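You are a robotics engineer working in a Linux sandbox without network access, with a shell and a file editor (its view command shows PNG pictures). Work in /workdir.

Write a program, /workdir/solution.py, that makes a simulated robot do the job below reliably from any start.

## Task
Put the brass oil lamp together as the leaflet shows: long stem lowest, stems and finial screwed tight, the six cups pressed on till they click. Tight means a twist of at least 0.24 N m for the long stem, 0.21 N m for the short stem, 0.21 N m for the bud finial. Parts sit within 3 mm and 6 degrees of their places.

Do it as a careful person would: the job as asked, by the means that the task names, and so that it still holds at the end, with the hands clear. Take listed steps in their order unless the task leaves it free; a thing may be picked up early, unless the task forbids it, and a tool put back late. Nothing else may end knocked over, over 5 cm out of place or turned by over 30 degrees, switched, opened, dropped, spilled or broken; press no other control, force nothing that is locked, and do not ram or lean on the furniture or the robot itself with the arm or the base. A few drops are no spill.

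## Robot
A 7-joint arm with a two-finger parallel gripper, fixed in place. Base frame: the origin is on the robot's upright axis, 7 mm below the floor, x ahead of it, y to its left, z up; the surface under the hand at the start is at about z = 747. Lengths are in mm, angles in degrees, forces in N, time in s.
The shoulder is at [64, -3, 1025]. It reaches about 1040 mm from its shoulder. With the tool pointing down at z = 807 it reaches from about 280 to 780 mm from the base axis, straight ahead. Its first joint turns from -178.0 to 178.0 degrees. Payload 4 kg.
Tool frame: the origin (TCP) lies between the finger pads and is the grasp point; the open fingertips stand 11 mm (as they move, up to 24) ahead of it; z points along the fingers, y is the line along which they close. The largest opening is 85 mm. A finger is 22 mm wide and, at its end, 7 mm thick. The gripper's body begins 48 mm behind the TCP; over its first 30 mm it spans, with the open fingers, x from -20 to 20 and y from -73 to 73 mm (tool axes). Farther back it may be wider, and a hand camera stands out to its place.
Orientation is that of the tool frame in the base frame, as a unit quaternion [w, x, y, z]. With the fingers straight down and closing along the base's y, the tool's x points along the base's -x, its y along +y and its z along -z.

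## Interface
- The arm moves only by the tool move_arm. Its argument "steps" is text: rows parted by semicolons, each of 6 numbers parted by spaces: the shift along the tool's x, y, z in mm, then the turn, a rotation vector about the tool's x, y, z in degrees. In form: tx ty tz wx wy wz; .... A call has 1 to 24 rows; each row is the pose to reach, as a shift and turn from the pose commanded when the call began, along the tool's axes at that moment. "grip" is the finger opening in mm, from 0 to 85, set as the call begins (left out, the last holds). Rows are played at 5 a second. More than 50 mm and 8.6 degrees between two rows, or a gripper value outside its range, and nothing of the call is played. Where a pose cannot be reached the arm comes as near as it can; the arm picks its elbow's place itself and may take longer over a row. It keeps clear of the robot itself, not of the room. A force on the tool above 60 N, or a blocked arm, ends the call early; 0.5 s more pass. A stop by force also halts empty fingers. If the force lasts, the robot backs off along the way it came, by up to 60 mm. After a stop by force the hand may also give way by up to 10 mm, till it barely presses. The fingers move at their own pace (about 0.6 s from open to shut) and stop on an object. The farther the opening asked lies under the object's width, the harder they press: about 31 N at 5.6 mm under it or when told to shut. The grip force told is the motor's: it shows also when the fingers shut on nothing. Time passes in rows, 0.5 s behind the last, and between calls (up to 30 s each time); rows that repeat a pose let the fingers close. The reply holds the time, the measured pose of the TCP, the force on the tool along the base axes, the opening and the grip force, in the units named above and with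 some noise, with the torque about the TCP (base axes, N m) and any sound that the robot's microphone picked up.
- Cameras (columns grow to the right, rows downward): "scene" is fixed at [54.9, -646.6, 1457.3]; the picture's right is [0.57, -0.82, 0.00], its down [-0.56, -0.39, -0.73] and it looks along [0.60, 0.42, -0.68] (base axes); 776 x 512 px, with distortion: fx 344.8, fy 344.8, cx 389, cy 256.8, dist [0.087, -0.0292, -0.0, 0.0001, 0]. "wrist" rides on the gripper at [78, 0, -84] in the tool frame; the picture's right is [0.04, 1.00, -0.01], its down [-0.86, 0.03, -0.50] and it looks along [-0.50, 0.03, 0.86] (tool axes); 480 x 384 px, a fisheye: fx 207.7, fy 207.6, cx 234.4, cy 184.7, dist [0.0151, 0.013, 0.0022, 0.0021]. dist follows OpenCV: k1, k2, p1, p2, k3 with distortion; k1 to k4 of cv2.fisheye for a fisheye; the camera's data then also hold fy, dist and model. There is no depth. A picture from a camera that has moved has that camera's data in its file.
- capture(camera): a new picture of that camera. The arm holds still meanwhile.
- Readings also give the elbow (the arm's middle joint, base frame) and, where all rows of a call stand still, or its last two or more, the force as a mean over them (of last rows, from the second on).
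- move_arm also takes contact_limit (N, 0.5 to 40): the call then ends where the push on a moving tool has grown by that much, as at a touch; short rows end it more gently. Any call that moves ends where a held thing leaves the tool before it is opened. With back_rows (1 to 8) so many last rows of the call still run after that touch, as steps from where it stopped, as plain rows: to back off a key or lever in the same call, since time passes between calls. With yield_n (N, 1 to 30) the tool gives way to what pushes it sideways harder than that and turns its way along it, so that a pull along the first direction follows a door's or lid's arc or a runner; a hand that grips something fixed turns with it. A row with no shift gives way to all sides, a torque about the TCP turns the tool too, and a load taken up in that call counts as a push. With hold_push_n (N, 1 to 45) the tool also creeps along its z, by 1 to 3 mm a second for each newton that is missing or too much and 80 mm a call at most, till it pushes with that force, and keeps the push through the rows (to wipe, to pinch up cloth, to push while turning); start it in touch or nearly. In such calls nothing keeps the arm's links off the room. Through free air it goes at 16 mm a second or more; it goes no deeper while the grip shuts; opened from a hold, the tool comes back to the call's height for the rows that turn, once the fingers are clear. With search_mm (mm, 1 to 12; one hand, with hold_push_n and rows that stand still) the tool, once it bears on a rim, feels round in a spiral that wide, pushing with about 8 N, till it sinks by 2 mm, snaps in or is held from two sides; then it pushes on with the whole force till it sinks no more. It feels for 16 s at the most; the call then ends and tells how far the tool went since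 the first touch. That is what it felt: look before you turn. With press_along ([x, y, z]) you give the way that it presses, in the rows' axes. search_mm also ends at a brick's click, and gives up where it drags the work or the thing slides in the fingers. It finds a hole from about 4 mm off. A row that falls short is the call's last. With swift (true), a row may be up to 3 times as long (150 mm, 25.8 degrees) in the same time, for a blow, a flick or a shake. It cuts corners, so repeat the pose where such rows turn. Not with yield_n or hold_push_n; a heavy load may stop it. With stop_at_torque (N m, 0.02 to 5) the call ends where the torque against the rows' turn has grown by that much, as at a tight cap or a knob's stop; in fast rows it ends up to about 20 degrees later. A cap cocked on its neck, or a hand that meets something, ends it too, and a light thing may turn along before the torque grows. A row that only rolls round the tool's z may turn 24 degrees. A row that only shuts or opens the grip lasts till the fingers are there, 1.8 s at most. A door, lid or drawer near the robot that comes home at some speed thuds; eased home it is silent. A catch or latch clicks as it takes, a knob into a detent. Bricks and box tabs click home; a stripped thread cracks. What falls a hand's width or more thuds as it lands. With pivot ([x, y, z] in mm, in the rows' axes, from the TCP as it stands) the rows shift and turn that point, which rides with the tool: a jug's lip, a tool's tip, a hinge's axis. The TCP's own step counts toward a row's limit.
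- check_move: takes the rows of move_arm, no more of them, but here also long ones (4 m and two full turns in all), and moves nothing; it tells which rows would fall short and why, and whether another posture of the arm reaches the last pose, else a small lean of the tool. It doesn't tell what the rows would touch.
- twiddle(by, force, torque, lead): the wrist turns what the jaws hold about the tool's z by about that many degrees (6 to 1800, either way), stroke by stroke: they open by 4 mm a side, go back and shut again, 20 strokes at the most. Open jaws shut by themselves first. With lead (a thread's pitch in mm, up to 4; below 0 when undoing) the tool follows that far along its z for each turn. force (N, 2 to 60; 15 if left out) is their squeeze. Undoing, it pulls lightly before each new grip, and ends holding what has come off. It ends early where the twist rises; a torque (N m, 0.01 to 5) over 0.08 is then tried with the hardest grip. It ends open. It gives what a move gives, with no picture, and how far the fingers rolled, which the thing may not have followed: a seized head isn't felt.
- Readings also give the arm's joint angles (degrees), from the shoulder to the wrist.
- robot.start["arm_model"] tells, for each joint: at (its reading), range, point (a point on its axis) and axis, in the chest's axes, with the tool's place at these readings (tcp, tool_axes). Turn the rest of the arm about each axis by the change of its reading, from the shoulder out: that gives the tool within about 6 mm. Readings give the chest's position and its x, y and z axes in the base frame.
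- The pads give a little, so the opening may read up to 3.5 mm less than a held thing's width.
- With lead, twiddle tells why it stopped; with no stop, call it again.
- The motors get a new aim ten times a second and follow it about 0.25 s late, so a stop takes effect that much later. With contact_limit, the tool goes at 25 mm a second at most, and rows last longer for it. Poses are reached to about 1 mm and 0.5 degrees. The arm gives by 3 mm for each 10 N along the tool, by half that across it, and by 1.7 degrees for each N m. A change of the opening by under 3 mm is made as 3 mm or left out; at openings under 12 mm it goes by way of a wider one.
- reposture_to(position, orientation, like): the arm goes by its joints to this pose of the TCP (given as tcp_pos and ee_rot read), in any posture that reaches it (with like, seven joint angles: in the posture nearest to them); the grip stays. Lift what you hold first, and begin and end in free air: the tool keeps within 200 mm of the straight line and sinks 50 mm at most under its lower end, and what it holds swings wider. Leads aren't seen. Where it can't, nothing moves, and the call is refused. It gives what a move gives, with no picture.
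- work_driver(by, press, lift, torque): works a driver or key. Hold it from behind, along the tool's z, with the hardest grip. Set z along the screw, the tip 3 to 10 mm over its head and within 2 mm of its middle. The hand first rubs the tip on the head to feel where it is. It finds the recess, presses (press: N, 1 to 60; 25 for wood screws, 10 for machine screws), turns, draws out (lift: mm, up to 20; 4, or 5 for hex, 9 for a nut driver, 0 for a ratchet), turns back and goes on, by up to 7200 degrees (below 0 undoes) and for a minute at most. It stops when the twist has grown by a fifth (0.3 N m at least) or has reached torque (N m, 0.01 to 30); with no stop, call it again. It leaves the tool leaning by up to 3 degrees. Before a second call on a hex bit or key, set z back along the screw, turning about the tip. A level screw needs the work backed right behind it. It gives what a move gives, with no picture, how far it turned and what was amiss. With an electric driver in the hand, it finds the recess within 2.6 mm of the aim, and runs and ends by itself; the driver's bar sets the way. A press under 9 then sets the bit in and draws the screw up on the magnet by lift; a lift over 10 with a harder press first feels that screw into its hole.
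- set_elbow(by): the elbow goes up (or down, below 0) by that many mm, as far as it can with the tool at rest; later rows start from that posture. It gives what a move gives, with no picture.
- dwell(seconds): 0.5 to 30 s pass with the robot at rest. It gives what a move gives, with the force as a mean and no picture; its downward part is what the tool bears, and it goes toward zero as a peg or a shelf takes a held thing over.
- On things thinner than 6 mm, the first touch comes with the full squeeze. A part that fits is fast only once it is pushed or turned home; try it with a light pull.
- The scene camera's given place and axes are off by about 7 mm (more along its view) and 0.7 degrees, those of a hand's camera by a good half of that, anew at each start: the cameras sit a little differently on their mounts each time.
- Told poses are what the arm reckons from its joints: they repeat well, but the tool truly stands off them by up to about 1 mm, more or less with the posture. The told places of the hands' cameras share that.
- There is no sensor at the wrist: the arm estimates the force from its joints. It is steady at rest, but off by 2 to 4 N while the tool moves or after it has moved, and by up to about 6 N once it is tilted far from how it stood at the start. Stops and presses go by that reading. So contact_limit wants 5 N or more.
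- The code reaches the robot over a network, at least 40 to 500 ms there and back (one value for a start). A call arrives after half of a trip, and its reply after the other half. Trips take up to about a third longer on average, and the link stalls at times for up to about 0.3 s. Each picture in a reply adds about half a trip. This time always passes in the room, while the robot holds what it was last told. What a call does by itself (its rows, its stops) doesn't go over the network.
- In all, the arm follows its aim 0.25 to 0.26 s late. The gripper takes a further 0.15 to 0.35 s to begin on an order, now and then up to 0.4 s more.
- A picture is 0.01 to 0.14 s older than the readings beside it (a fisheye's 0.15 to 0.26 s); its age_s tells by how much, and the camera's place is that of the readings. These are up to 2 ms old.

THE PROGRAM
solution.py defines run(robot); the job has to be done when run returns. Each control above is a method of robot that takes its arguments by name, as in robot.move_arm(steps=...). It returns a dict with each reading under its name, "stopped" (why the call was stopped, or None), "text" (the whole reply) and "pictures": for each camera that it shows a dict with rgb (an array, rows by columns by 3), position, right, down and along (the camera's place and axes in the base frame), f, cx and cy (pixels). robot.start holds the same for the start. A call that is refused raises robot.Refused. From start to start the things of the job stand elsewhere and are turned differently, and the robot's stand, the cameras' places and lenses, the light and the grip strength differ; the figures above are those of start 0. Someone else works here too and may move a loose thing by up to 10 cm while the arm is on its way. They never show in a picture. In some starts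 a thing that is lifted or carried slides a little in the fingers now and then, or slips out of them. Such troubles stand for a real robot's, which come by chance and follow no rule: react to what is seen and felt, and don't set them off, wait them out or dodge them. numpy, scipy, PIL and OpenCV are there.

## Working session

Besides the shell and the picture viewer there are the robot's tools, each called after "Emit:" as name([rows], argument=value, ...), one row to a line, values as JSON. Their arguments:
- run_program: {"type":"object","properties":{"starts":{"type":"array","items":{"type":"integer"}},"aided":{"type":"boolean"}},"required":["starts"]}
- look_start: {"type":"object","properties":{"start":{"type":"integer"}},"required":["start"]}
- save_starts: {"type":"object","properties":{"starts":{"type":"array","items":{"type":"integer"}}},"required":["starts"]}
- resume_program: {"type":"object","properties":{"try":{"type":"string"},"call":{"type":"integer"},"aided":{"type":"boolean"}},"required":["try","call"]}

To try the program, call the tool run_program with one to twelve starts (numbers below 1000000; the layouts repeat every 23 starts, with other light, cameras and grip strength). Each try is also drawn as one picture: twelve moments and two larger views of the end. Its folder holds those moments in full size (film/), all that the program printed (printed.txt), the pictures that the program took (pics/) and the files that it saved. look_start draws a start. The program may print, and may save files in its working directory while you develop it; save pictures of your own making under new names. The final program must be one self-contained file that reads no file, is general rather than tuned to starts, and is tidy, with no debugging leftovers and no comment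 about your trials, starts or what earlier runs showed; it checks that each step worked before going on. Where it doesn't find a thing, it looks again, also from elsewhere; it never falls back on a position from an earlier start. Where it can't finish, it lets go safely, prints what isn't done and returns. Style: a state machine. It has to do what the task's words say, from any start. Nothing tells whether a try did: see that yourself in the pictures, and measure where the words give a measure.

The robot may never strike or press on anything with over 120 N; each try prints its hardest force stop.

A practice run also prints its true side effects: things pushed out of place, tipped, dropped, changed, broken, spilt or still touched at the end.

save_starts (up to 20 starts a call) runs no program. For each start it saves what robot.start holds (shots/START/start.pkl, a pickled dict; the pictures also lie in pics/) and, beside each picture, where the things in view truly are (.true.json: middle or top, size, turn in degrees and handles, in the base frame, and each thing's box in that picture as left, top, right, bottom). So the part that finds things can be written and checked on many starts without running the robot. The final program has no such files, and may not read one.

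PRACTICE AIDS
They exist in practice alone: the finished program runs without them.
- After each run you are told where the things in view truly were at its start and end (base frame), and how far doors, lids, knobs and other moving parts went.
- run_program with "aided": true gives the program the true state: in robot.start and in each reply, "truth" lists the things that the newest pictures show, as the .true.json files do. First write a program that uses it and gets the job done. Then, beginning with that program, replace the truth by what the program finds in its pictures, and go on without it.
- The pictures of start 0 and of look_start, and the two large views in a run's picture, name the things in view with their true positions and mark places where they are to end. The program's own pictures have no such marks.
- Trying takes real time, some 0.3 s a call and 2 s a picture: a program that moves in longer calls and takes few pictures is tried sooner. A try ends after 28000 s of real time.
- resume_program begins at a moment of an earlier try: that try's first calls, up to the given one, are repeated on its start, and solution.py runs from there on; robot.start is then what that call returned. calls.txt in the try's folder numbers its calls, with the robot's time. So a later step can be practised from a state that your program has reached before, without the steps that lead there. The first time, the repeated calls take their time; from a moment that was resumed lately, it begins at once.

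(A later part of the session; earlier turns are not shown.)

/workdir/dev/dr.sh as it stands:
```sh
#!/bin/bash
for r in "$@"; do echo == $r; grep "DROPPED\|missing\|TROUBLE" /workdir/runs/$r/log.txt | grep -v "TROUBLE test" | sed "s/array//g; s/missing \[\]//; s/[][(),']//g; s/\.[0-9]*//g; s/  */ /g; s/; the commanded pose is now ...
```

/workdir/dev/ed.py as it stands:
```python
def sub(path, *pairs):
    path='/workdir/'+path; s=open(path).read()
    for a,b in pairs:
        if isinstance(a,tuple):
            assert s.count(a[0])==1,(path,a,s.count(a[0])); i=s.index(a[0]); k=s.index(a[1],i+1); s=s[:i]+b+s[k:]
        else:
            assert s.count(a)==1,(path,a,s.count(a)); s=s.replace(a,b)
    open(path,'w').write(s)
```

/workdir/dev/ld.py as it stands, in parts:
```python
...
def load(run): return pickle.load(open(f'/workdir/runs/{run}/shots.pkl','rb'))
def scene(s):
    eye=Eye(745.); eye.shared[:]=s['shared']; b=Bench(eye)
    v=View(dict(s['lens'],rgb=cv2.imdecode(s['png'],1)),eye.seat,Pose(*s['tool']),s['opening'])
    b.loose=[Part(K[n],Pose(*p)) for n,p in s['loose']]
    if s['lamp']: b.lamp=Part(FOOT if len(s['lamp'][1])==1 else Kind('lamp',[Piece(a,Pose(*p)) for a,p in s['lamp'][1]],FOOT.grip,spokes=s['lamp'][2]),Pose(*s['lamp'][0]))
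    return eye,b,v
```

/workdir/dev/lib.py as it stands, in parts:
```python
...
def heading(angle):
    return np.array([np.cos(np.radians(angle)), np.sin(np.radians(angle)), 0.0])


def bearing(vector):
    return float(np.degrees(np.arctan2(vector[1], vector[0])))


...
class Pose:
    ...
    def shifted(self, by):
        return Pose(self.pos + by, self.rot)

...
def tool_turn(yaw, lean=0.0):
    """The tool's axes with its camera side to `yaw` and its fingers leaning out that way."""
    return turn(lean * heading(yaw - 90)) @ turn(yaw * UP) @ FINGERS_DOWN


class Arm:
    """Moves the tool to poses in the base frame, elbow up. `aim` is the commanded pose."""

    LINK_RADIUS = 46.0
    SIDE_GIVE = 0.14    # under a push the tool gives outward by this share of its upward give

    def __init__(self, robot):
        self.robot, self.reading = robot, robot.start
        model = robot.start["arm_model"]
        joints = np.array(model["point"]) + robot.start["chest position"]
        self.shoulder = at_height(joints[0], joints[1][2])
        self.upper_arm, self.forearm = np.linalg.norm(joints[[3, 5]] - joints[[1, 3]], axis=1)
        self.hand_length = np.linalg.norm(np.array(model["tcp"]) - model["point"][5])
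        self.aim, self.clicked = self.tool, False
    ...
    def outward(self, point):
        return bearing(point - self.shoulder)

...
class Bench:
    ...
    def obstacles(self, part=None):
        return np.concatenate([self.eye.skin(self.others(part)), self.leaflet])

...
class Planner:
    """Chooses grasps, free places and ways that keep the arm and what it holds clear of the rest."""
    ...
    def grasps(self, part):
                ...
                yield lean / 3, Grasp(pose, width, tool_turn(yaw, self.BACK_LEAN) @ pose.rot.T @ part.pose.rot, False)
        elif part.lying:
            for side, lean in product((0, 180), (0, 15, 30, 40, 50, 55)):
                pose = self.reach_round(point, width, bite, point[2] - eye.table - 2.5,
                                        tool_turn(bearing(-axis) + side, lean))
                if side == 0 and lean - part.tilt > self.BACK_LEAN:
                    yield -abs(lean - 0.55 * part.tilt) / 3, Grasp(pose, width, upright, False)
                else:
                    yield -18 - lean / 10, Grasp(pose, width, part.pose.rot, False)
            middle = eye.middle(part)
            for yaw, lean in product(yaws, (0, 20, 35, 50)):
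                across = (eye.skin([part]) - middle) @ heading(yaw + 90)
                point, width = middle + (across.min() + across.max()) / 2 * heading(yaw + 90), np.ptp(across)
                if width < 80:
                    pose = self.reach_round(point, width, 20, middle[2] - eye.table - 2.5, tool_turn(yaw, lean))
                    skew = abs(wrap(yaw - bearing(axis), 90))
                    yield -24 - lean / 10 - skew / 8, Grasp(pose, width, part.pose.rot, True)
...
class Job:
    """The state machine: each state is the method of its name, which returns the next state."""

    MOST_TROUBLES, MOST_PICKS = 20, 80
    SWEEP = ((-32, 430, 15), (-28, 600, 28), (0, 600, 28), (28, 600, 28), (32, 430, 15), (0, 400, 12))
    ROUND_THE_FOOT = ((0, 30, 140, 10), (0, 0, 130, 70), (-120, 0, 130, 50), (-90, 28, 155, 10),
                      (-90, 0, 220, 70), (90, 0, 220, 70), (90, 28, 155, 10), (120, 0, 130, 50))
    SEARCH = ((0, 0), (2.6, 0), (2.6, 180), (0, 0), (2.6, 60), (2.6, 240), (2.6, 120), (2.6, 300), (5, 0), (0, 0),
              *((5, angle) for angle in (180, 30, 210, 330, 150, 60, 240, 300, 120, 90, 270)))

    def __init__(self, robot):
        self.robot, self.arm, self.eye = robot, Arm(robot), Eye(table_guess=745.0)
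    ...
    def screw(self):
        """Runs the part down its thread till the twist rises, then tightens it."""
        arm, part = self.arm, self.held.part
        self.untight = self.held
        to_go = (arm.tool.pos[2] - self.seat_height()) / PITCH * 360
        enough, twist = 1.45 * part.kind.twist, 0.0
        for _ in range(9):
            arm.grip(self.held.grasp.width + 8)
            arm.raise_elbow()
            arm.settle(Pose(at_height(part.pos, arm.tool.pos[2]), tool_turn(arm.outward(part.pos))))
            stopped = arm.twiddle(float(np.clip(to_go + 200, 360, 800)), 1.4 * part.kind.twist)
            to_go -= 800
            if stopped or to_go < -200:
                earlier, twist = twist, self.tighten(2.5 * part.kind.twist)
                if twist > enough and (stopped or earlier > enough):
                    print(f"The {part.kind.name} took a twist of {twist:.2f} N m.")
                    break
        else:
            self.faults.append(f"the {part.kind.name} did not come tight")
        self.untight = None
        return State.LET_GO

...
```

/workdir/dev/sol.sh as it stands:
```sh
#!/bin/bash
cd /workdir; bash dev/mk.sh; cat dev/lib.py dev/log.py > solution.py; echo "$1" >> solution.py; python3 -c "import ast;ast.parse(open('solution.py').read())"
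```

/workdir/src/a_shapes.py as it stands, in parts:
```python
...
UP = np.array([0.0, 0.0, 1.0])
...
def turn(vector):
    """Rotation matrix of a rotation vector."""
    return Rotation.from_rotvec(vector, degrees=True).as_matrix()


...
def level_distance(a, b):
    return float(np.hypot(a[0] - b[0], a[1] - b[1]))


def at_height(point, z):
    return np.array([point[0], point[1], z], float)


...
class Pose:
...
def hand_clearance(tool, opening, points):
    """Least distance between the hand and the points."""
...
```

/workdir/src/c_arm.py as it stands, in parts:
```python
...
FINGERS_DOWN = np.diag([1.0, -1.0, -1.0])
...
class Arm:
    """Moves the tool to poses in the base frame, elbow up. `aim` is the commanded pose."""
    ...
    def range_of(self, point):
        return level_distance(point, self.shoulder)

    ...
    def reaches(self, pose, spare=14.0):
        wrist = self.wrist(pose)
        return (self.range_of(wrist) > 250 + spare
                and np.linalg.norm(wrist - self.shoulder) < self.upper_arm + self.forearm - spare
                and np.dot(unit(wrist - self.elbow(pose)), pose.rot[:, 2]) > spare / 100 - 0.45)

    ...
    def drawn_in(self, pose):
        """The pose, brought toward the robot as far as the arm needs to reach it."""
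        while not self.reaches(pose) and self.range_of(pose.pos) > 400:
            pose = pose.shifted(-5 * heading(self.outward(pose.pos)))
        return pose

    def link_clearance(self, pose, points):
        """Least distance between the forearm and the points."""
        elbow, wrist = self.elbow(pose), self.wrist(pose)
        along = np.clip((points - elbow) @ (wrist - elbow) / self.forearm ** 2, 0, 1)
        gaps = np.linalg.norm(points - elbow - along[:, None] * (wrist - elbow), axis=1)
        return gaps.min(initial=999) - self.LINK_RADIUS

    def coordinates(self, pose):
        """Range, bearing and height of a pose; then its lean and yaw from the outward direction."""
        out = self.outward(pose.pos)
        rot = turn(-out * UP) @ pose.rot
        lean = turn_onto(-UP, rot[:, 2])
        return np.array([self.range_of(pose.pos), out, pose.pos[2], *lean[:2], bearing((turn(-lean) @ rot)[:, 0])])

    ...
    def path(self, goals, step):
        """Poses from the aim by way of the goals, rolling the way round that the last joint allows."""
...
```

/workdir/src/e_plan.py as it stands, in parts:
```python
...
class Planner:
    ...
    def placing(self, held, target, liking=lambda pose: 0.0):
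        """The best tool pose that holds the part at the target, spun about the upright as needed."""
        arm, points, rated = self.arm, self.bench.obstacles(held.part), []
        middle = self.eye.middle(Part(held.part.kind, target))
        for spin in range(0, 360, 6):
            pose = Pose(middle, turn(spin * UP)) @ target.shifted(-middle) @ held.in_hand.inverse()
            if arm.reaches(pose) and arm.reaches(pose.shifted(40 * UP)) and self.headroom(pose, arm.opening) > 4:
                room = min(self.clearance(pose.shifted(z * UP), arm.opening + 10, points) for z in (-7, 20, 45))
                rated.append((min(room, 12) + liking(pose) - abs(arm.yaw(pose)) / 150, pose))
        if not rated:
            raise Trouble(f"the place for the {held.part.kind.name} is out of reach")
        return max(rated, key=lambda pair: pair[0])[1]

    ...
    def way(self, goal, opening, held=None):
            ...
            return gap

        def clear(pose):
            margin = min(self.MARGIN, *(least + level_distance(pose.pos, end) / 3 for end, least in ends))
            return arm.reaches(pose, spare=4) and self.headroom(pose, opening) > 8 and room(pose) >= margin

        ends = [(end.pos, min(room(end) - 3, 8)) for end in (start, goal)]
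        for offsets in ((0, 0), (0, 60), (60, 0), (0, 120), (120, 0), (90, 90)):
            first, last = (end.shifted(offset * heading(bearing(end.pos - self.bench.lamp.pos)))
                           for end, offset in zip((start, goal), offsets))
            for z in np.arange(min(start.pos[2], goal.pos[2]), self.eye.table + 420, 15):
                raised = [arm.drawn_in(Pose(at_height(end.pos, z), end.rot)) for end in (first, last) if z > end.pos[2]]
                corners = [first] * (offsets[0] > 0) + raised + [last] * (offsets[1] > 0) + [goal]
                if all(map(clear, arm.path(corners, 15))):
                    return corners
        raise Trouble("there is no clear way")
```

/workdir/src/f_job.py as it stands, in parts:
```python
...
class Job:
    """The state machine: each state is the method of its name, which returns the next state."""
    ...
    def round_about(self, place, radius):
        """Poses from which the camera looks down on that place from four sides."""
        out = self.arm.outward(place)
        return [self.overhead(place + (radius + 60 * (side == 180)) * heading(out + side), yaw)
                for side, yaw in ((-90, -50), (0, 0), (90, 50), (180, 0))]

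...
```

```bash
cd /workdir && grep -E "twiddle|INSERT|SCREW|REGRIP" runs/040_start70/log.txt | cut -c1-270 | head -22; awk '$1>880' runs/040_start70/log.txt | grep -E "TROUBLE|PICK \[|SET_DOWN|lying|thud" | cut -c1-200 | sed 's/stopped in row//; s/the commanded pose is now the measured one//'
```

```text
 112.1 INSERT [518.5  35.4 810.4  -0.1  -0.2   1.8] open 25.9 j3,7 [-3.9, 3.8, -1.2]
 146.5 INSERT [518.5  35.2 855.   -0.1  -0.1 -78.7] open 32.5 j3,7 [16.9, -13.0, -68.0]
 214.4    twiddle 800.0 None [482.8 299.1 852.8] [  0.4  -0.  -80.5] [43.0, 39.4, 13.4, 88.0, -11.2, 53.8, -71.2] [('lamp', [482.0, 299.0, 775.0], -90.0, 0), ('long', [482.0, 299.0, 846.0], 105.0, 0)]
 252.0    twiddle 360.0 None [481.5 299.6 851.8] [  0.5  -0.3 179.4] [57.8, 43.2, 38.9, 89.2, -31.0, 58.4, -155.2] [('lamp', [481.0, 299.0, 775.0], 90.0, 0), ('long', [481.0, 299.0, 845.0], 65.0, 0)]
 316.2    twiddle 360.0 None [483.5 302.5 849.5] [   0.    -0.4 -179.2] [57.9, 43.7, 38.4, 88.7, -30.5, 58.0, -154.5] [('lamp', [483.0, 302.0, 775.0], 51.0, 0), ('long', [483.0, 302.0, 845.0], 22.0, 0)]
 331.9 SCREW [ 521.7   35.4  849.1    0.1   -0.3 -115.6] open 33.2 j3,7 [22.1, -17.6, -101.3]
 383.0 INSERT [522.9  35.5 893.8   0.1  -0.1  -1.1] open 25.9 j3,7 [1.4, -1.1, -0.1]
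 437.4 INSERT [522.4  35.4 936.    0.3   0.  -77.5] open 27.3 j3,7 [20.3, -12.7, -67.3]
 504.3    twiddle 800.0 None [484.8 303.2 934.3] [  0.9   0.1 -80.9] [44.7, 34.5, 16.7, 80.6, -11.2, 66.6, -71.7] [('lamp', [485.0, 303.0, 775.0], 38.0, 0), ('shor', [485.0, 303.0, 918.0], 71.0, 0)]
 537.2    twiddle 213.0 the twist at the wrist rose to the torque asked for [484.7 303.1 933.5] [  0.3  -0.4 -47.7] [39.7, 33.8, 7.5, 81.1, -4.9, 65.1, -43.6] [('lamp', [485.0, 305.0, 775.0], 32.0, 0), ('shor', [485.0, 305.0, 917.0], -157.0, 0)]
 551.4 SCREW [523.4  35.4 933.5  -0.1  -0.3 -78.6] open 27.3 j3,7 [15.2, -9.3, -71.1]
 584.6 INSERT [525.   35.4 949.4   0.1   0.1  -3.3] open 56.0 j3,7 [-3.4, 1.9, -4.5]
 620.2 INSERT [524.   35.2 979.1   0.   -0.  -83.4] open 28.7 j3,7 [15.6, -8.7, -76.5]
 627.5    twiddle 0.0 the jaws are shut, and hold nothing [510.4 317.6 979. ] [-0.2  0.1  0.4] [33.0, 36.0, -4.2, 68.3, 2.8, 75.8, -1.6] [('lamp', [487.0, 302.0, 775.0], 23.0, 0), ('bud ', [487.0, 302.0, 980.0], -177.0, 0)]
 627.5 SCREW TROUBLE the part is no longer between the jaws [510.4 317.6 979. ] open 0.0
 632.4 == bud finial True REGRIP
 638.0 REGRIP [524.1  35.2 975.1   0.1   0.1  -0.2] open 44.1 j3,7 [-4.9, 2.6, -2.1]
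 690.1    twiddle 695.0 None [487.6 302.8 973.4] [   0.3   -0.6 -154.9] [54.2, 34.1, 33.6, 77.4, -19.3, 73.5, -139.6] [('lamp', [487.0, 302.0, 775.0], 23.0, 0)]
 740.9    twiddle 360.0 None [487.3 302.6 972.5] [   0.4    0.1 -179.8] [56.8, 35.6, 39.0, 76.9, -22.6, 75.4, -161.9] [('lamp', [487.0, 302.0, 775.0], 23.0, 0)]
 794.5    twiddle 360.0 None [486.8 302.3 971.5] [  0.2  -0.2 179.7] [57.0, 35.4, 38.9, 77.4, -22.4, 74.7, -162.5] [('lamp', [487.0, 302.0, 775.0], 23.0, 0)]
 846.9    twiddle 360.0 None [486.4 302.8 970.1] [ -0.1   0.1 179.7] [57.0, 35.6, 38.6, 77.1, -22.0, 75.0, -162.8] [('lamp', [487.0, 302.0, 775.0], 23.0, 0)]
 887.3    twiddle 11.0 the twist at the wrist rose to the torque asked for [488.3 303.7 971.7] [  0.   -0.2 -20. ] [34.5, 32.5, -1.1, 75.8, 0.6, 71.6, -20.4] [('lamp', [487.0, 303.0, 775.0], 21.0, 0)]
 918.1 PICK [567.2  17.7 800.5  -0.1   0.2   0.1] open 40.9 j3,7 [0.5, -0.3, 0.4]
 948.8 PICK [650.   17.1 800.9  -0.1  -0.3  -0.2] open 41.3 j3,7 [-3.3, 3.3, -1.9]
 981.0 PICK [457.7  10.3 801.1  -0.1   0.   -0. ] open 40.9 j3,7 [-3.0, 3.0, -2.7]
1015.7 PICK [542.2   5.2 800.7  -0.2  -0.1  -0. ] open 41.3 j3,7 [17.8, -16.5, 12.8]
1050.0 PICK [442.1  -5.  801.4   0.2   0.   -0. ] open 41.3 j3,7 [-1.8, 1.4, -1.1]
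1090.7 PICK [701.2  -3.6 800.6  -0.1   0.1   0. ] open 39.9 j3,7 [23.2, -21.9, 7.0]
1092.0 ALIGN TROUBLE  4: the held thing left the tool;  [727.   27.5 854.4] open 0.0
1105.7    missing [] lying [('oil cup', 63, array([748.4,  25.1, 758. ]))] truly [('oil cup', 62, [748.0, 25.0, 757.0])] #69
1116.0 PICK [692.4   2.9 797.6   0.1   0.1  71.8] open 40.9 j3,7 [-4.6, 4.3, 70.2]
1117.9 SET_DOWN TROUBLE  7: the held thing left the tool;  [736.8  23.  801.8] open 0.0
1133.5    missing [] lying [('oil cup', 63, array([749. ,  -6.1, 758. ]))] truly [('oil cup', 62, [748.0, -7.0, 757.0])] #75
1143.3 PICK [694.7  -1.2 798.    0.1   0.1 -56.2] open 40.9 j3,7 [22.9, -21.8, -48.5]
1155.2 SET_DOWN [661.3   0.1 825.3  -0.1  -0.2 175.3] open 52.5 j3,7 [21.6, -19.5, -175.2]
1166.1    missing [] lying [('oil cup', 63, array([732.5,   0.2, 758. ]))] truly [('oil cup', 62, [731.0, 0.0, 757.0])] #82
1176.0 PICK [658.4   0.2 797.3  -2.5 -30.1  -4.8] open 40.9 j3,7 [0.2, 18.1, -23.1]
1179.8 SET_DOWN TROUBLE  15: the held thing left the tool;  [712.    6.1 806.9] open 0.0
1194.4    missing [] lying [('oil cup', 63, array([754. ,  14.2, 758.2]))] truly [('oil cup', 62, [753.0, 14.0, 757.0])] #88
1203.7 PICK [704.7   1.1 798.4  -0.1  -0.1  -2.4] open 40.9 j3,7 [-7.6, 7.4, -4.7]
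1215.6 SET_DOWN [ 661.5    0.8  824.8    0.3    0.  -174.6] open 52.5 j3,7 [22.1, -20.3, -164.8]
1226.3    missing [] lying [('oil cup', 63, array([732.4,  11. , 758. ]))] truly [('oil cup', 62, [731.0, 10.0, 757.0])] #95
1235.2 PICK [658.    0.9 797.2   2.2 -29.9   4.2] open 40.9 j3,7 [-7.3, 12.4, -5.1]
1245.2 SET_DOWN [651.3   1.3 810.1 -32.2   7.6  76.3] open 52.5 j3,7 [-6.0, 34.6, 58.6]
1254.3 PICK [649.7   0.7 800.4   0.   -0.   -0.2] open 41.3 j3,7 [-7.4, 7.1, -3.8]
1256.0 ALIGN TROUBLE  6: the held thing left the tool;  [665.2  92.5 887.2] open 16.8
1268.6    missing [] lying [('oil cup', 63, array([709.9, 122.4, 758. ]))] truly [('oil cup', 62, [709.0, 122.0, 757.0])] #104
1279.5 PICK TROUBLE  3: the held thing left the tool;  [714.3 131.3 798.7] open 10.8
1293.3    missing [] lying [] truly [] #110
1303.2 PICK [654.9  10.5 801.1  -0.1   0.   -0. ] open 40.9 j3,7 [-6.7, 6.5, -3.3]
```

```bash
cd /workdir && python3 - <<'E'
exec(open('dev/ed.py').read())
sub('src/f_job.py',
('''tool_turn(arm.outward(part.pos))))
            stopped''','''tool_turn(arm.outward(part.pos) + arm.STROKE / 2)))
            stopped'''),
('MOST_TROUBLES, MOST_PICKS = 20, 80','MOST_TROUBLES, MOST_PICKS = 30, 90'))
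sub('src/c_arm.py',('''    LINK_RADIUS = 46.0
''','''    LINK_RADIUS = 46.0
    STROKE = 180.0      # how far the wrist rolls in one stroke of twiddle
'''))
sub('src/e_plan.py',('yield -18 - lean / 10, Grasp','yield -17 - lean / 10 - side / 60, Grasp'))
E
bash dev/sol.sh "TW=1; DROP=0.4; LIMIT=3400"; awk 'length>121' dev/lib.py | wc -l
```

```text
3
```

Emit:
run_program(starts=[65,68], aided=true)

```text
start 65: the program ran to its end; ended at 1616 s after 825 calls; force stops 0; side effects: none; picture: runs/041_start65/film.png
truly, at the start (base frame, mm): lamp foot middle [648.0, 287.0, 784.0], turned -99.0 degrees; drip pan middle [533.0, 530.0, 757.0], turned -74.0 degrees; branch ring middle [740.0, 537.0, 757.0], turned -65.0 degrees; crown dish middle [455.0, 123.0, 757.0], turned -99.0 degrees; long stem middle [508.0, 670.0, 795.0], turned -89.0 degrees; short stem middle [441.0, 594.0, 787.0], turned -53.0 degrees; bud finial middle [715.0, 4.0, 778.0], turned -96.0 degrees; oil cup middle [798.0, 260.0, 762.0], turned -52.0 degrees; oil cup middle [593.0, 143.0, 762.0], turned -59.0 degrees; oil cup middle [557.0, 22.0, 762.0], turned -96.0 degrees; oil cup middle [744.0, 164.0, 762.0], turned -68.0 degrees; oil cup middle [753.0, 93.0, 762.0], turned -110.0 degrees; oil cup middle [627.0, 68.0, 762.0], turned -92.0 degrees
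truly, at the end (base frame, mm): lamp foot middle [504.0, 288.0, 784.0], turned -113.0 degrees; drip pan middle [505.0, 288.0, 800.0], turned -87.0 degrees; branch ring middle [505.0, 288.0, 884.0], turned -78.0 degrees; crown dish middle [505.0, 289.0, 952.0], turned -87.0 degrees; long stem middle [504.0, 288.0, 857.0], turned -119.0 degrees; short stem middle [504.0, 288.0, 933.0], turned -26.0 degrees; bud finial middle [504.0, 288.0, 991.0], turned 20.0 degrees; oil cup middle [453.0, 241.0, 896.0], turned 111.0 degrees; oil cup middle [557.0, 335.0, 896.0], turned -66.0 degrees; oil cup middle [490.0, 356.0, 896.0], turned -39.0 degrees; oil cup middle [519.0, 220.0, 896.0], turned 172.0 degrees; oil cup middle [438.0, 310.0, 896.0], turned 9.0 degrees; oil cup middle [571.0, 266.0, 896.0], turned -158.0 degrees
The long stem took a twist of 0.54 N m.
SET_DOWN: test drop
ALIGN: test drop
SET_DOWN: test drop
SET_DOWN: test drop
The short stem took a twist of 0.55 N m.
ALIGN: test drop
SET_DOWN: test drop
SET_DOWN: test drop
The bud finial took a twist of 0.56 N m.
ALIGN: test drop
SURVEY: there is no clear way
SURVEY: there is no clear way
SURVEY: there is no clear way
SURVEY: there is no clear way
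ALIGN: test drop
The lamp is put together.

start 68: the program ran to its end; ended at 1729 s after 1307 calls; force stops 0; side effects: none; picture: runs/041_start68/film.png
truly, at the start (base frame, mm): lamp foot middle [679.0, 90.0, 784.0], turned -129.0 degrees; drip pan middle [522.0, 219.0, 758.0], turned -89.0 degrees; branch ring middle [854.0, 257.0, 758.0], turned -92.0 degrees; crown dish middle [466.0, -130.0, 758.0], turned -81.0 degrees; long stem middle [764.0, 443.0, 796.0], turned -90.0 degrees; short stem middle [856.0, -180.0, 788.0], turned -102.0 degrees; bud finial middle [562.0, 423.0, 778.0], turned -139.0 degrees; oil cup middle [589.0, 1.0, 763.0], turned -105.0 degrees; oil cup middle [494.0, 5.0, 763.0], turned -96.0 degrees; oil cup middle [749.0, -99.0, 763.0], turned -98.0 degrees; oil cup middle [683.0, -32.0, 763.0], turned -81.0 degrees; oil cup middle [682.0, -106.0, 763.0], turned -74.0 degrees; oil cup middle [569.0, -88.0, 763.0], turned -106.0 degrees
truly, at the end (base frame, mm): lamp foot middle [560.0, 151.0, 784.0], turned 172.0 degrees; drip pan middle [560.0, 151.0, 800.0], turned 178.0 degrees; branch ring middle [855.0, 257.0, 758.0], turned -93.0 degrees; crown dish middle [466.0, -130.0, 758.0], turned -81.0 degrees; long stem middle [913.0, 365.0, 767.0], turned 170.0 degrees; short stem middle [856.0, -180.0, 788.0], turned -102.0 degrees; bud finial middle [562.0, 423.0, 778.0], turned -139.0 degrees; oil cup middle [610.0, -160.0, 763.0], turned -123.0 degrees; oil cup middle [470.0, -30.0, 763.0], turned -102.0 degrees; oil cup middle [749.0, -99.0, 763.0], turned -98.0 degrees; oil cup middle [683.0, -32.0, 763.0], turned -81.0 degrees; oil cup middle [682.0, -106.0, 763.0], turned -74.0 degrees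; oil cup middle [569.0, -88.0, 763.0], turned -106.0 degrees
SET_DOWN: test drop
ALIGN: test drop
SET_DOWN: test drop
ALIGN: test drop
ALIGN: test drop
ALIGN: test drop
ALIGN: test drop
PICK: the long stem is out of reach
PICK: the long stem is out of reach
PICK: the long stem is out of reach
PICK: the long stem is out of reach
PICK: the long stem is out of reach
PICK: the long stem is out of reach
PICK: the long stem is out of reach
PICK: the long stem is out of reach
PICK: the long stem is out of reach
PICK: the long stem is out of reach
PICK: the long stem is out of reach
PICK: the long stem is out of reach
PICK: the long stem is out of reach
PICK: the long stem is out of reach
PICK: the long stem is out of reach
PICK: the long stem is out of reach
PICK: the long stem is out of reach
PICK: the long stem is out of reach
PICK: the long stem is out of reach
PICK: the long stem is out of reach
PICK: the long stem is out of reach
PICK: the long stem is out of reach
PICK: the long stem is out of reach
PICK: the long stem is out of reach
PICK: the long stem is out of reach
PICK: the long stem is out of reach
PICK: the long stem is out of reach
PICK: the long stem is out of reach
PICK: the long stem is out of reach
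PICK: the long stem is out of reach
PICK: the long stem is out of reach
PICK: the long stem is out of reach
PICK: the long stem is out of reach
PICK: the long stem is out of reach
PICK: the long stem is out of reach
PICK: the long stem is out of reach
PICK: the long stem is out of reach
PICK: the long stem is out of reach
Not done: the long stem is not on; the branch ring is not on; the short stem is not on; the crown dish is not on; the bud finial is not on; 6 of the cups are not on
```

```bash
cd /workdir && bash dev/dr.sh 041_start68 | head -22 | cut -c1-150; N=$(grep -n "no clear way" runs/041_start65/log.txt | head -1 | cut -d: -f1); sed -n "$((N-7)),$((N+16))p" runs/041_start65/log.txt | cut -c1-200; grep twiddle runs/041_start65/log.txt | cut -c1-200
```

```text
== 041_start68
 43 lying truly #14
 68 DROPPED pan from 56
 81 lying truly #20
 166 DROPPED pan from 144
 177 lying pan 12 516 257 769 truly pan 9 517 256 766 #38
 238 DROPPED long stem from 78
 251 lying long stem 90 830 456 767 truly long stem 95 830 455 765 #50
 287 lying long stem 90 651 333 767 truly long stem 95 651 333 765 #58
 319 lying long stem 90 670 300 767 truly long stem 95 670 300 765 #65
 362 DROPPED long stem from 146
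 373 lying long stem 90 492 308 767 truly long stem 95 493 308 765 #74
 402 lying long stem 90 488 322 767 truly long stem 95 489 322 765 #81
 445 DROPPED long stem from 128
 457 lying long stem 90 433 248 767 truly long stem 87 434 248 767 #90
 489 lying long stem 90 484 315 767 truly long stem 87 484 315 767 #97
 530 DROPPED long stem from 127
 542 lying long stem 90 616 283 767 truly long stem 87 616 283 767 #106
 577 lying long stem 90 635 315 767 truly long stem 87 634 314 766 #113
 620 DROPPED long stem from 168
 646 lying long stem 90 914 366 767 truly long stem 87 913 365 767 #128
 646 PICK TROUBLE the long stem is out of reach 456 55 990 open 85
1352.1    follow #129 oil cup True moved [ 0.1 -1.6  0. ] sup 1.00 err(tool) [ 1.  -0.3 -1. ] tilt 180
1354.8    lower False [728.1 223.2 790.2] above -0.4 [-0.8 -1.9  0.2]
1358.0 PICK [704.2  18.5 815.2  -0.  -50.1   0.2] open 24.8 j3,7 [2.9, 3.8, -4.9]
1365.5    hold #131 True err(tool) [ 1.8 -0.  -1. ] tilt 88 
1370.3    lower True [690.9 245.6 773. ] above 6.3 [-1.4  0.1  1. ]
1373.5 SET_DOWN [677.3  21.3 834.9 -41.9   2.   87.2] open 35.6 j3,7 [10.3, 29.8, 70.3]
1373.5 == oil cup False SURVEY
1373.5 SURVEY TROUBLE there is no clear way [691.  246.4 834.9] open 35.6
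1377.3 RECOVER [677.1  21.3 844.7 -41.9   2.   87.2] open 46.3 j3,7 [10.3, 29.8, 70.9]
1377.3 SURVEY TROUBLE there is no clear way [690.8 246.3 844.7] open 46.3
1381.1 RECOVER [677.   21.3 854.9 -42.    1.8  87.3] open 57.5 j3,7 [10.4, 29.9, 71.6]
1381.1 SURVEY TROUBLE there is no clear way [690.7 246.2 854.9] open 57.5
1384.7 RECOVER [676.9  21.3 863.9 -41.9   2.   87.2] open 68.5 j3,7 [10.4, 29.9, 72.2]
1384.7 SURVEY TROUBLE there is no clear way [690.6 246.3 863.9] open 68.5
1388.6 RECOVER [671.6  21.3 874.  -42.1   1.9  87.3] open 79.7 j3,7 [10.4, 30.0, 71.7]
1401.6 SURVEY [ 531.5   21.4 1068.     0.     0.1   -0.2] open 85.0 j3,7 [7.2, -3.8, 2.5]
1401.6    missing [] lying [('oil cup', 63, array([702.4, 224. , 766.7]))] truly [('oil cup', 62, [703.0, 222.0, 765.0])] #136
1401.6 == oil cup False PICK
1407.5    follow #136 oil cup True moved [ 0.5 -1.2  0. ] sup 0.90 err(tool) [ 1.6  0.1 -1.1] tilt 62
1413.1    lower False [708.6 209.4 780.1] above 0.1 [-2.  -2.7  1.1]
1416.8 PICK [681.8  17.9 805.2  29.7   3.2  96. ] open 42.8 j3,7 [-19.6, -9.6, 106.8]
1420.1    hold #138 True err(tool) [ 1.2  0.1 -1.9] tilt 0 
1424.3    lower True [690.8 195.5 782.3] above 13.5 [-0.2  0.3 -0.5]
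1427.3 SET_DOWN [659.   17.3 819.8 -32.6   6.6  78.7] open 53.6 j3,7 [11.3, 19.5, 65.9]
 221.1    twiddle 800.0 None [503.6 288.7 864.8] [  -0.6   -0.1 -169.7] [55.1, 43.3, 38.2, 85.5, -28.4, 60.9, -147.4] [('lamp', [504.0, 288.0, 784.0], -113.0, 0), ('long', [504.0, 288.0, 858.0], 88.0,
 253.7    twiddle 196.0 the twist at the wrist rose to the torque asked for [504.1 287.7 864.2] [ -0.2   0.4 -71.6] [31.3, 40.0, -2.8, 83.7, 2.5, 56.8, -73.4] [('lamp', [504.0, 288.0, 784.0], -113.0, 
 707.3    twiddle 800.0 None [503.4 288.4 947.8] [   0.3    0.4 -170.2] [53.2, 37.4, 36.5, 77.8, -22.5, 72.4, -152.6] [('lamp', [504.0, 288.0, 784.0], -113.0, 0), ('shor', [504.0, 288.0, 934.0], -171.
 736.1    twiddle 200.0 the twist at the wrist rose to the torque asked for [503.7 288.2 946.9] [ -0.2   0.  -65.5] [38.5, 34.3, 9.5, 77.6, -5.6, 68.6, -61.1] [('lamp', [504.0, 288.0, 784.0], -113.0, 
1012.9    twiddle 800.0 None [503.2 288.1 995.8] [   0.2    0.3 -169.7] [50.1, 34.1, 31.3, 72.3, -17.4, 78.6, -156.4] [('lamp', [504.0, 288.0, 784.0], -113.0, 0), ('bud ', [504.0, 288.0, 997.0], -30.0
1076.1    twiddle 800.0 None [503.2 288.  992.2] [   0.1   -0.1 -170.3] [49.7, 33.7, 30.2, 73.4, -16.8, 77.1, -157.4] [('lamp', [504.0, 288.0, 784.0], -113.0, 0), ('bud ', [504.0, 288.0, 995.0], -111.
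1138.9    twiddle 800.0 None [503.9 288.4 989.7] [   0.5    0.5 -170.5] [49.1, 34.3, 29.8, 72.7, -17.0, 77.8, -157.3] [('lamp', [504.0, 288.0, 784.0], -113.0, 0), ('bud ', [504.0, 288.0, 992.0], 170.0
1166.2    twiddle 120.0 the twist at the wrist rose to the torque asked for [503.1 288.  988.9] [ 0.  -0.   4.2] [26.9, 32.9, -10.7, 72.6, 6.0, 75.0, -0.1] [('lamp', [504.0, 288.0, 784.0], -113.0, 0),
```

```bash
cd /workdir && python3 - <<'E'
exec(open('dev/ed.py').read())
sub('src/f_job.py',('arm.outward(part.pos) + arm.STROKE / 2)))','arm.outward(part.pos) + arm.WIND_UP)))'))
sub('src/c_arm.py',('''    STROKE = 180.0      # how far the wrist rolls in one stroke of twiddle
''','''    WIND_UP = 90.0      # the wrist turns back so far before a twiddle, to have room for the strokes
'''))
E
bash dev/mk.sh; cat > /tmp/w.py <<'E'
exec(open('/workdir/dev/ld.py').read())
S=load('041_start65'); eye,b,v=scene(S[131])
class R: start=pickle.load(open('/workdir/shots/0/start.pkl','rb'))
a=Arm(R); pl=Planner(a,b); b.loose=[p for p in b.loose if level_distance(p.pos,np.array([700,230,0]))>60]
pos=np.array([691,246.4,834.9]); out=a.outward(pos)
a.aim=Pose(pos,turn(out*UP)@turn([-41.9,2,0])@turn(87.2*UP)@FINGERS_DOWN); a.reading=dict(a.reading); a.reading['joint angles']=[0]*6+[70]
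j=Job(R); j.arm,j.eye,j.bench,j.plan=a,eye,b,pl
goal=j.round_about(pos,45)[0]; print(a.coordinates(goal)); P=b.obstacles()
for z in (835,900,970,1068,1140):
    raised=[a.drawn_in(Pose(at_height(e.pos,z),e.rot)) for e in (a.aim,goal) if z>e.pos[2]]
    W=a.path(raised+[goal],15)
    print(z,[a.range_of(r.pos).round() for r in raised],[(int(hand_clearance(p,85,P)),int(a.link_clearance(p,P)),int(a.reaches(p,4))) for p in W[::2]])
E
python3 /tmp/w.py; sed -n '/^def fingertip/,/^# ------/p' src/a_shapes.py
```

```text
[ 629.    20.2 1067.9    0.    -0.   -52.7]
def fingertip(opening):
    """How far the fingertips stand ahead of the TCP; they swing on links."""
    return float(np.sqrt(57.15 ** 2 - (opening / 2 - 5.4) ** 2) - 32.5)


def hand_boxes(opening):
    """The hand as boxes in the tool frame, each as its lowest and highest corner."""
    gap, tip = opening / 2, fingertip(opening)
    finger = np.array([[(-11, gap, tip - 8), (11, gap + 7.5, tip)],
                       [(-11, gap, tip - 42), (11, gap + 13, tip - 8)],
                       [(-19, gap + 2, tip - 68), (19, gap + 40, tip - 40)]])
    body = np.array([[(-20, -73, -104), (20, 73, -48)],
                     [(-38, -20, -330), (38, 20, -104)],
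                     [(-28, -42, -330), (28, 42, -104)],
                     [(-57, -18, -126), (-34, 18, -87)],
                     [(38, -46, -180), (85, 46, -145)],
                     [(55, -20, -128), (108, 20, -76)]], float)
    return np.concatenate([finger, np.sort(finger * [1, -1, 1], axis=1), body])


def box_corners(boxes):
    return boxes[:, np.indices((2, 2, 2)).reshape(3, -1).T, [0, 1, 2]]


def hand_clearance(tool, opening, points):
    """Least distance between the hand and the points."""
    points = tool.to_inner(points)
    points = points[(np.abs(points[:, :2]) < 150).all(1)]
    if not len(points):
        return 40.0
    boxes = hand_boxes(opening)
    beyond = np.maximum(boxes[:, None, 0] - points, points - boxes[:, None, 1])
    return float((np.linalg.norm(np.maximum(beyond, 0), axis=2) + np.minimum(beyond.max(2), 0)).min())


Traceback (most recent call last):
  File "/tmp/w.py", line 12, in <module>
    print(z,[a.range_of(r.pos).round() for r in raised],[(int(hand_clearance(p,85,P)),int(a.link_clearance(p,P)),int(a.reaches(p,4))) for p in W[::2]])
             ^^^^^^^^^^^^^^^^^^^^^^^
AttributeError: 'float' object has no attribute 'round'
```

```bash
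cd /workdir && sed -i 's/a.range_of(r.pos).round()/round(a.range_of(r.pos))/; s/(int(hand_clearance(p,85,P)),int(a.link_clearance(p,P)),int(a.reaches(p,4)))/"%d,%d,%d"%(hand_clearance(p,85,P),a.link_clearance(p,P),a.reaches(p,4))/' /tmp/w.py && python3 /tmp/w.py | tr -d "'"
```

```text
[ 629.    20.2 1067.9    0.    -0.   -52.7]
835 [678] [13,43,1, 9,66,1, 0,90,1, 0,114,1, 8,137,1, 28,160,1, 46,183,1, 62,205,1, 82,226,1, 105,246,1, 128,263,1, 151,277,1, 150,283,1]
900 [673] [12,52,1, 2,68,1, 7,85,1, 5,95,1, 9,115,1, 21,135,1, 38,155,1, 47,174,1, 58,193,1, 72,210,1, 88,228,1, 107,244,1, 126,258,1, 144,272,1, 150,283,1]
970 [658] [11,53,1, 0,72,1, 5,91,1, 27,110,1, 49,127,1, 57,136,1, 59,151,1, 60,166,1, 66,180,1, 67,194,1, 72,208,1, 82,221,1, 98,234,1, 114,246,1, 128,258,1, 142,268,1, 156,278,1, 150,283,1]
1068 [613, 629] [9,55,1, -2,78,1, 4,100,1, 28,121,1, 39,142,1, 52,163,1, 60,184,1, 71,204,1, 87,222,1, 81,225,1, 71,232,1, 67,238,1, 77,243,1, 128,249,1, 80,254,1, 92,260,1, 108,265,1, 125,270,1, 137,274,1, 149,279,1, 150,283,1, 150,283,1]
1140 [528, 559] [6,57,1, -6,82,1, 1,105,1, 12,128,1, 27,149,1, 33,171,1, 45,193,1, 44,215,1, 46,238,1, 57,261,1, 78,284,1, 386,308,1, 387,312,1, 120,318,1, 123,325,1, 115,331,1, 111,337,1, 112,342,1, 115,347,1, 117,351,1, 122,355,1, 130,359,1, 140,362,1, 150,365,1, 148,354,1, 148,332,1, 151,309,1, 150,283,1]
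```

```bash
cd /workdir && python3 - <<'E'
exec(open('dev/ed.py').read())
sub('src/e_plan.py',('''first, last = (end.shifted(offset * heading(bearing(end.pos - self.bench.lamp.pos)))
''','''first, last = (arm.drawn_in(end.shifted(offset * heading(bearing(end.pos - self.bench.lamp.pos))))
'''),('for z in (-7, 20, 45))','for z in (-7, 20, 45, 90))'))
E
bash dev/sol.sh "LIMIT=3400"; echo 'print([a.coordinates(c) for c in pl.way(goal,85)])' >> /tmp/w.py; python3 /tmp/w.py | tail -1; awk 'length>120 {print FILENAME": "FNR}' src/*.py; cd dev; python3 fake.py 2 3 2>&1 | grep -v twist
```

```text
[array([688.1,  18.7, 834.9, -41.9,   0.1,  89.8]), array([ 629. ,   20.2, 1067.9,    0. ,   -0. ,  -52.7])]
src/b_vision.py: 306
src/d_find.py: 56
src/e_plan.py: 37
src/f_job.py: 231
src/f_job.py: 386
The lamp is put together.
2 t 963 calls 358 pics 71 cpu 32 on 13 setdowns 4 surveys 0 room 2.1 branch ring hand 315 site [439.4 339.9 746. ]
The lamp is put together.
3 t 974 calls 359 pics 71 cpu 32 on 13 setdowns 4 surveys 0 room 2.1 branch ring hand 338 site [549.6 170.  744.1]
```

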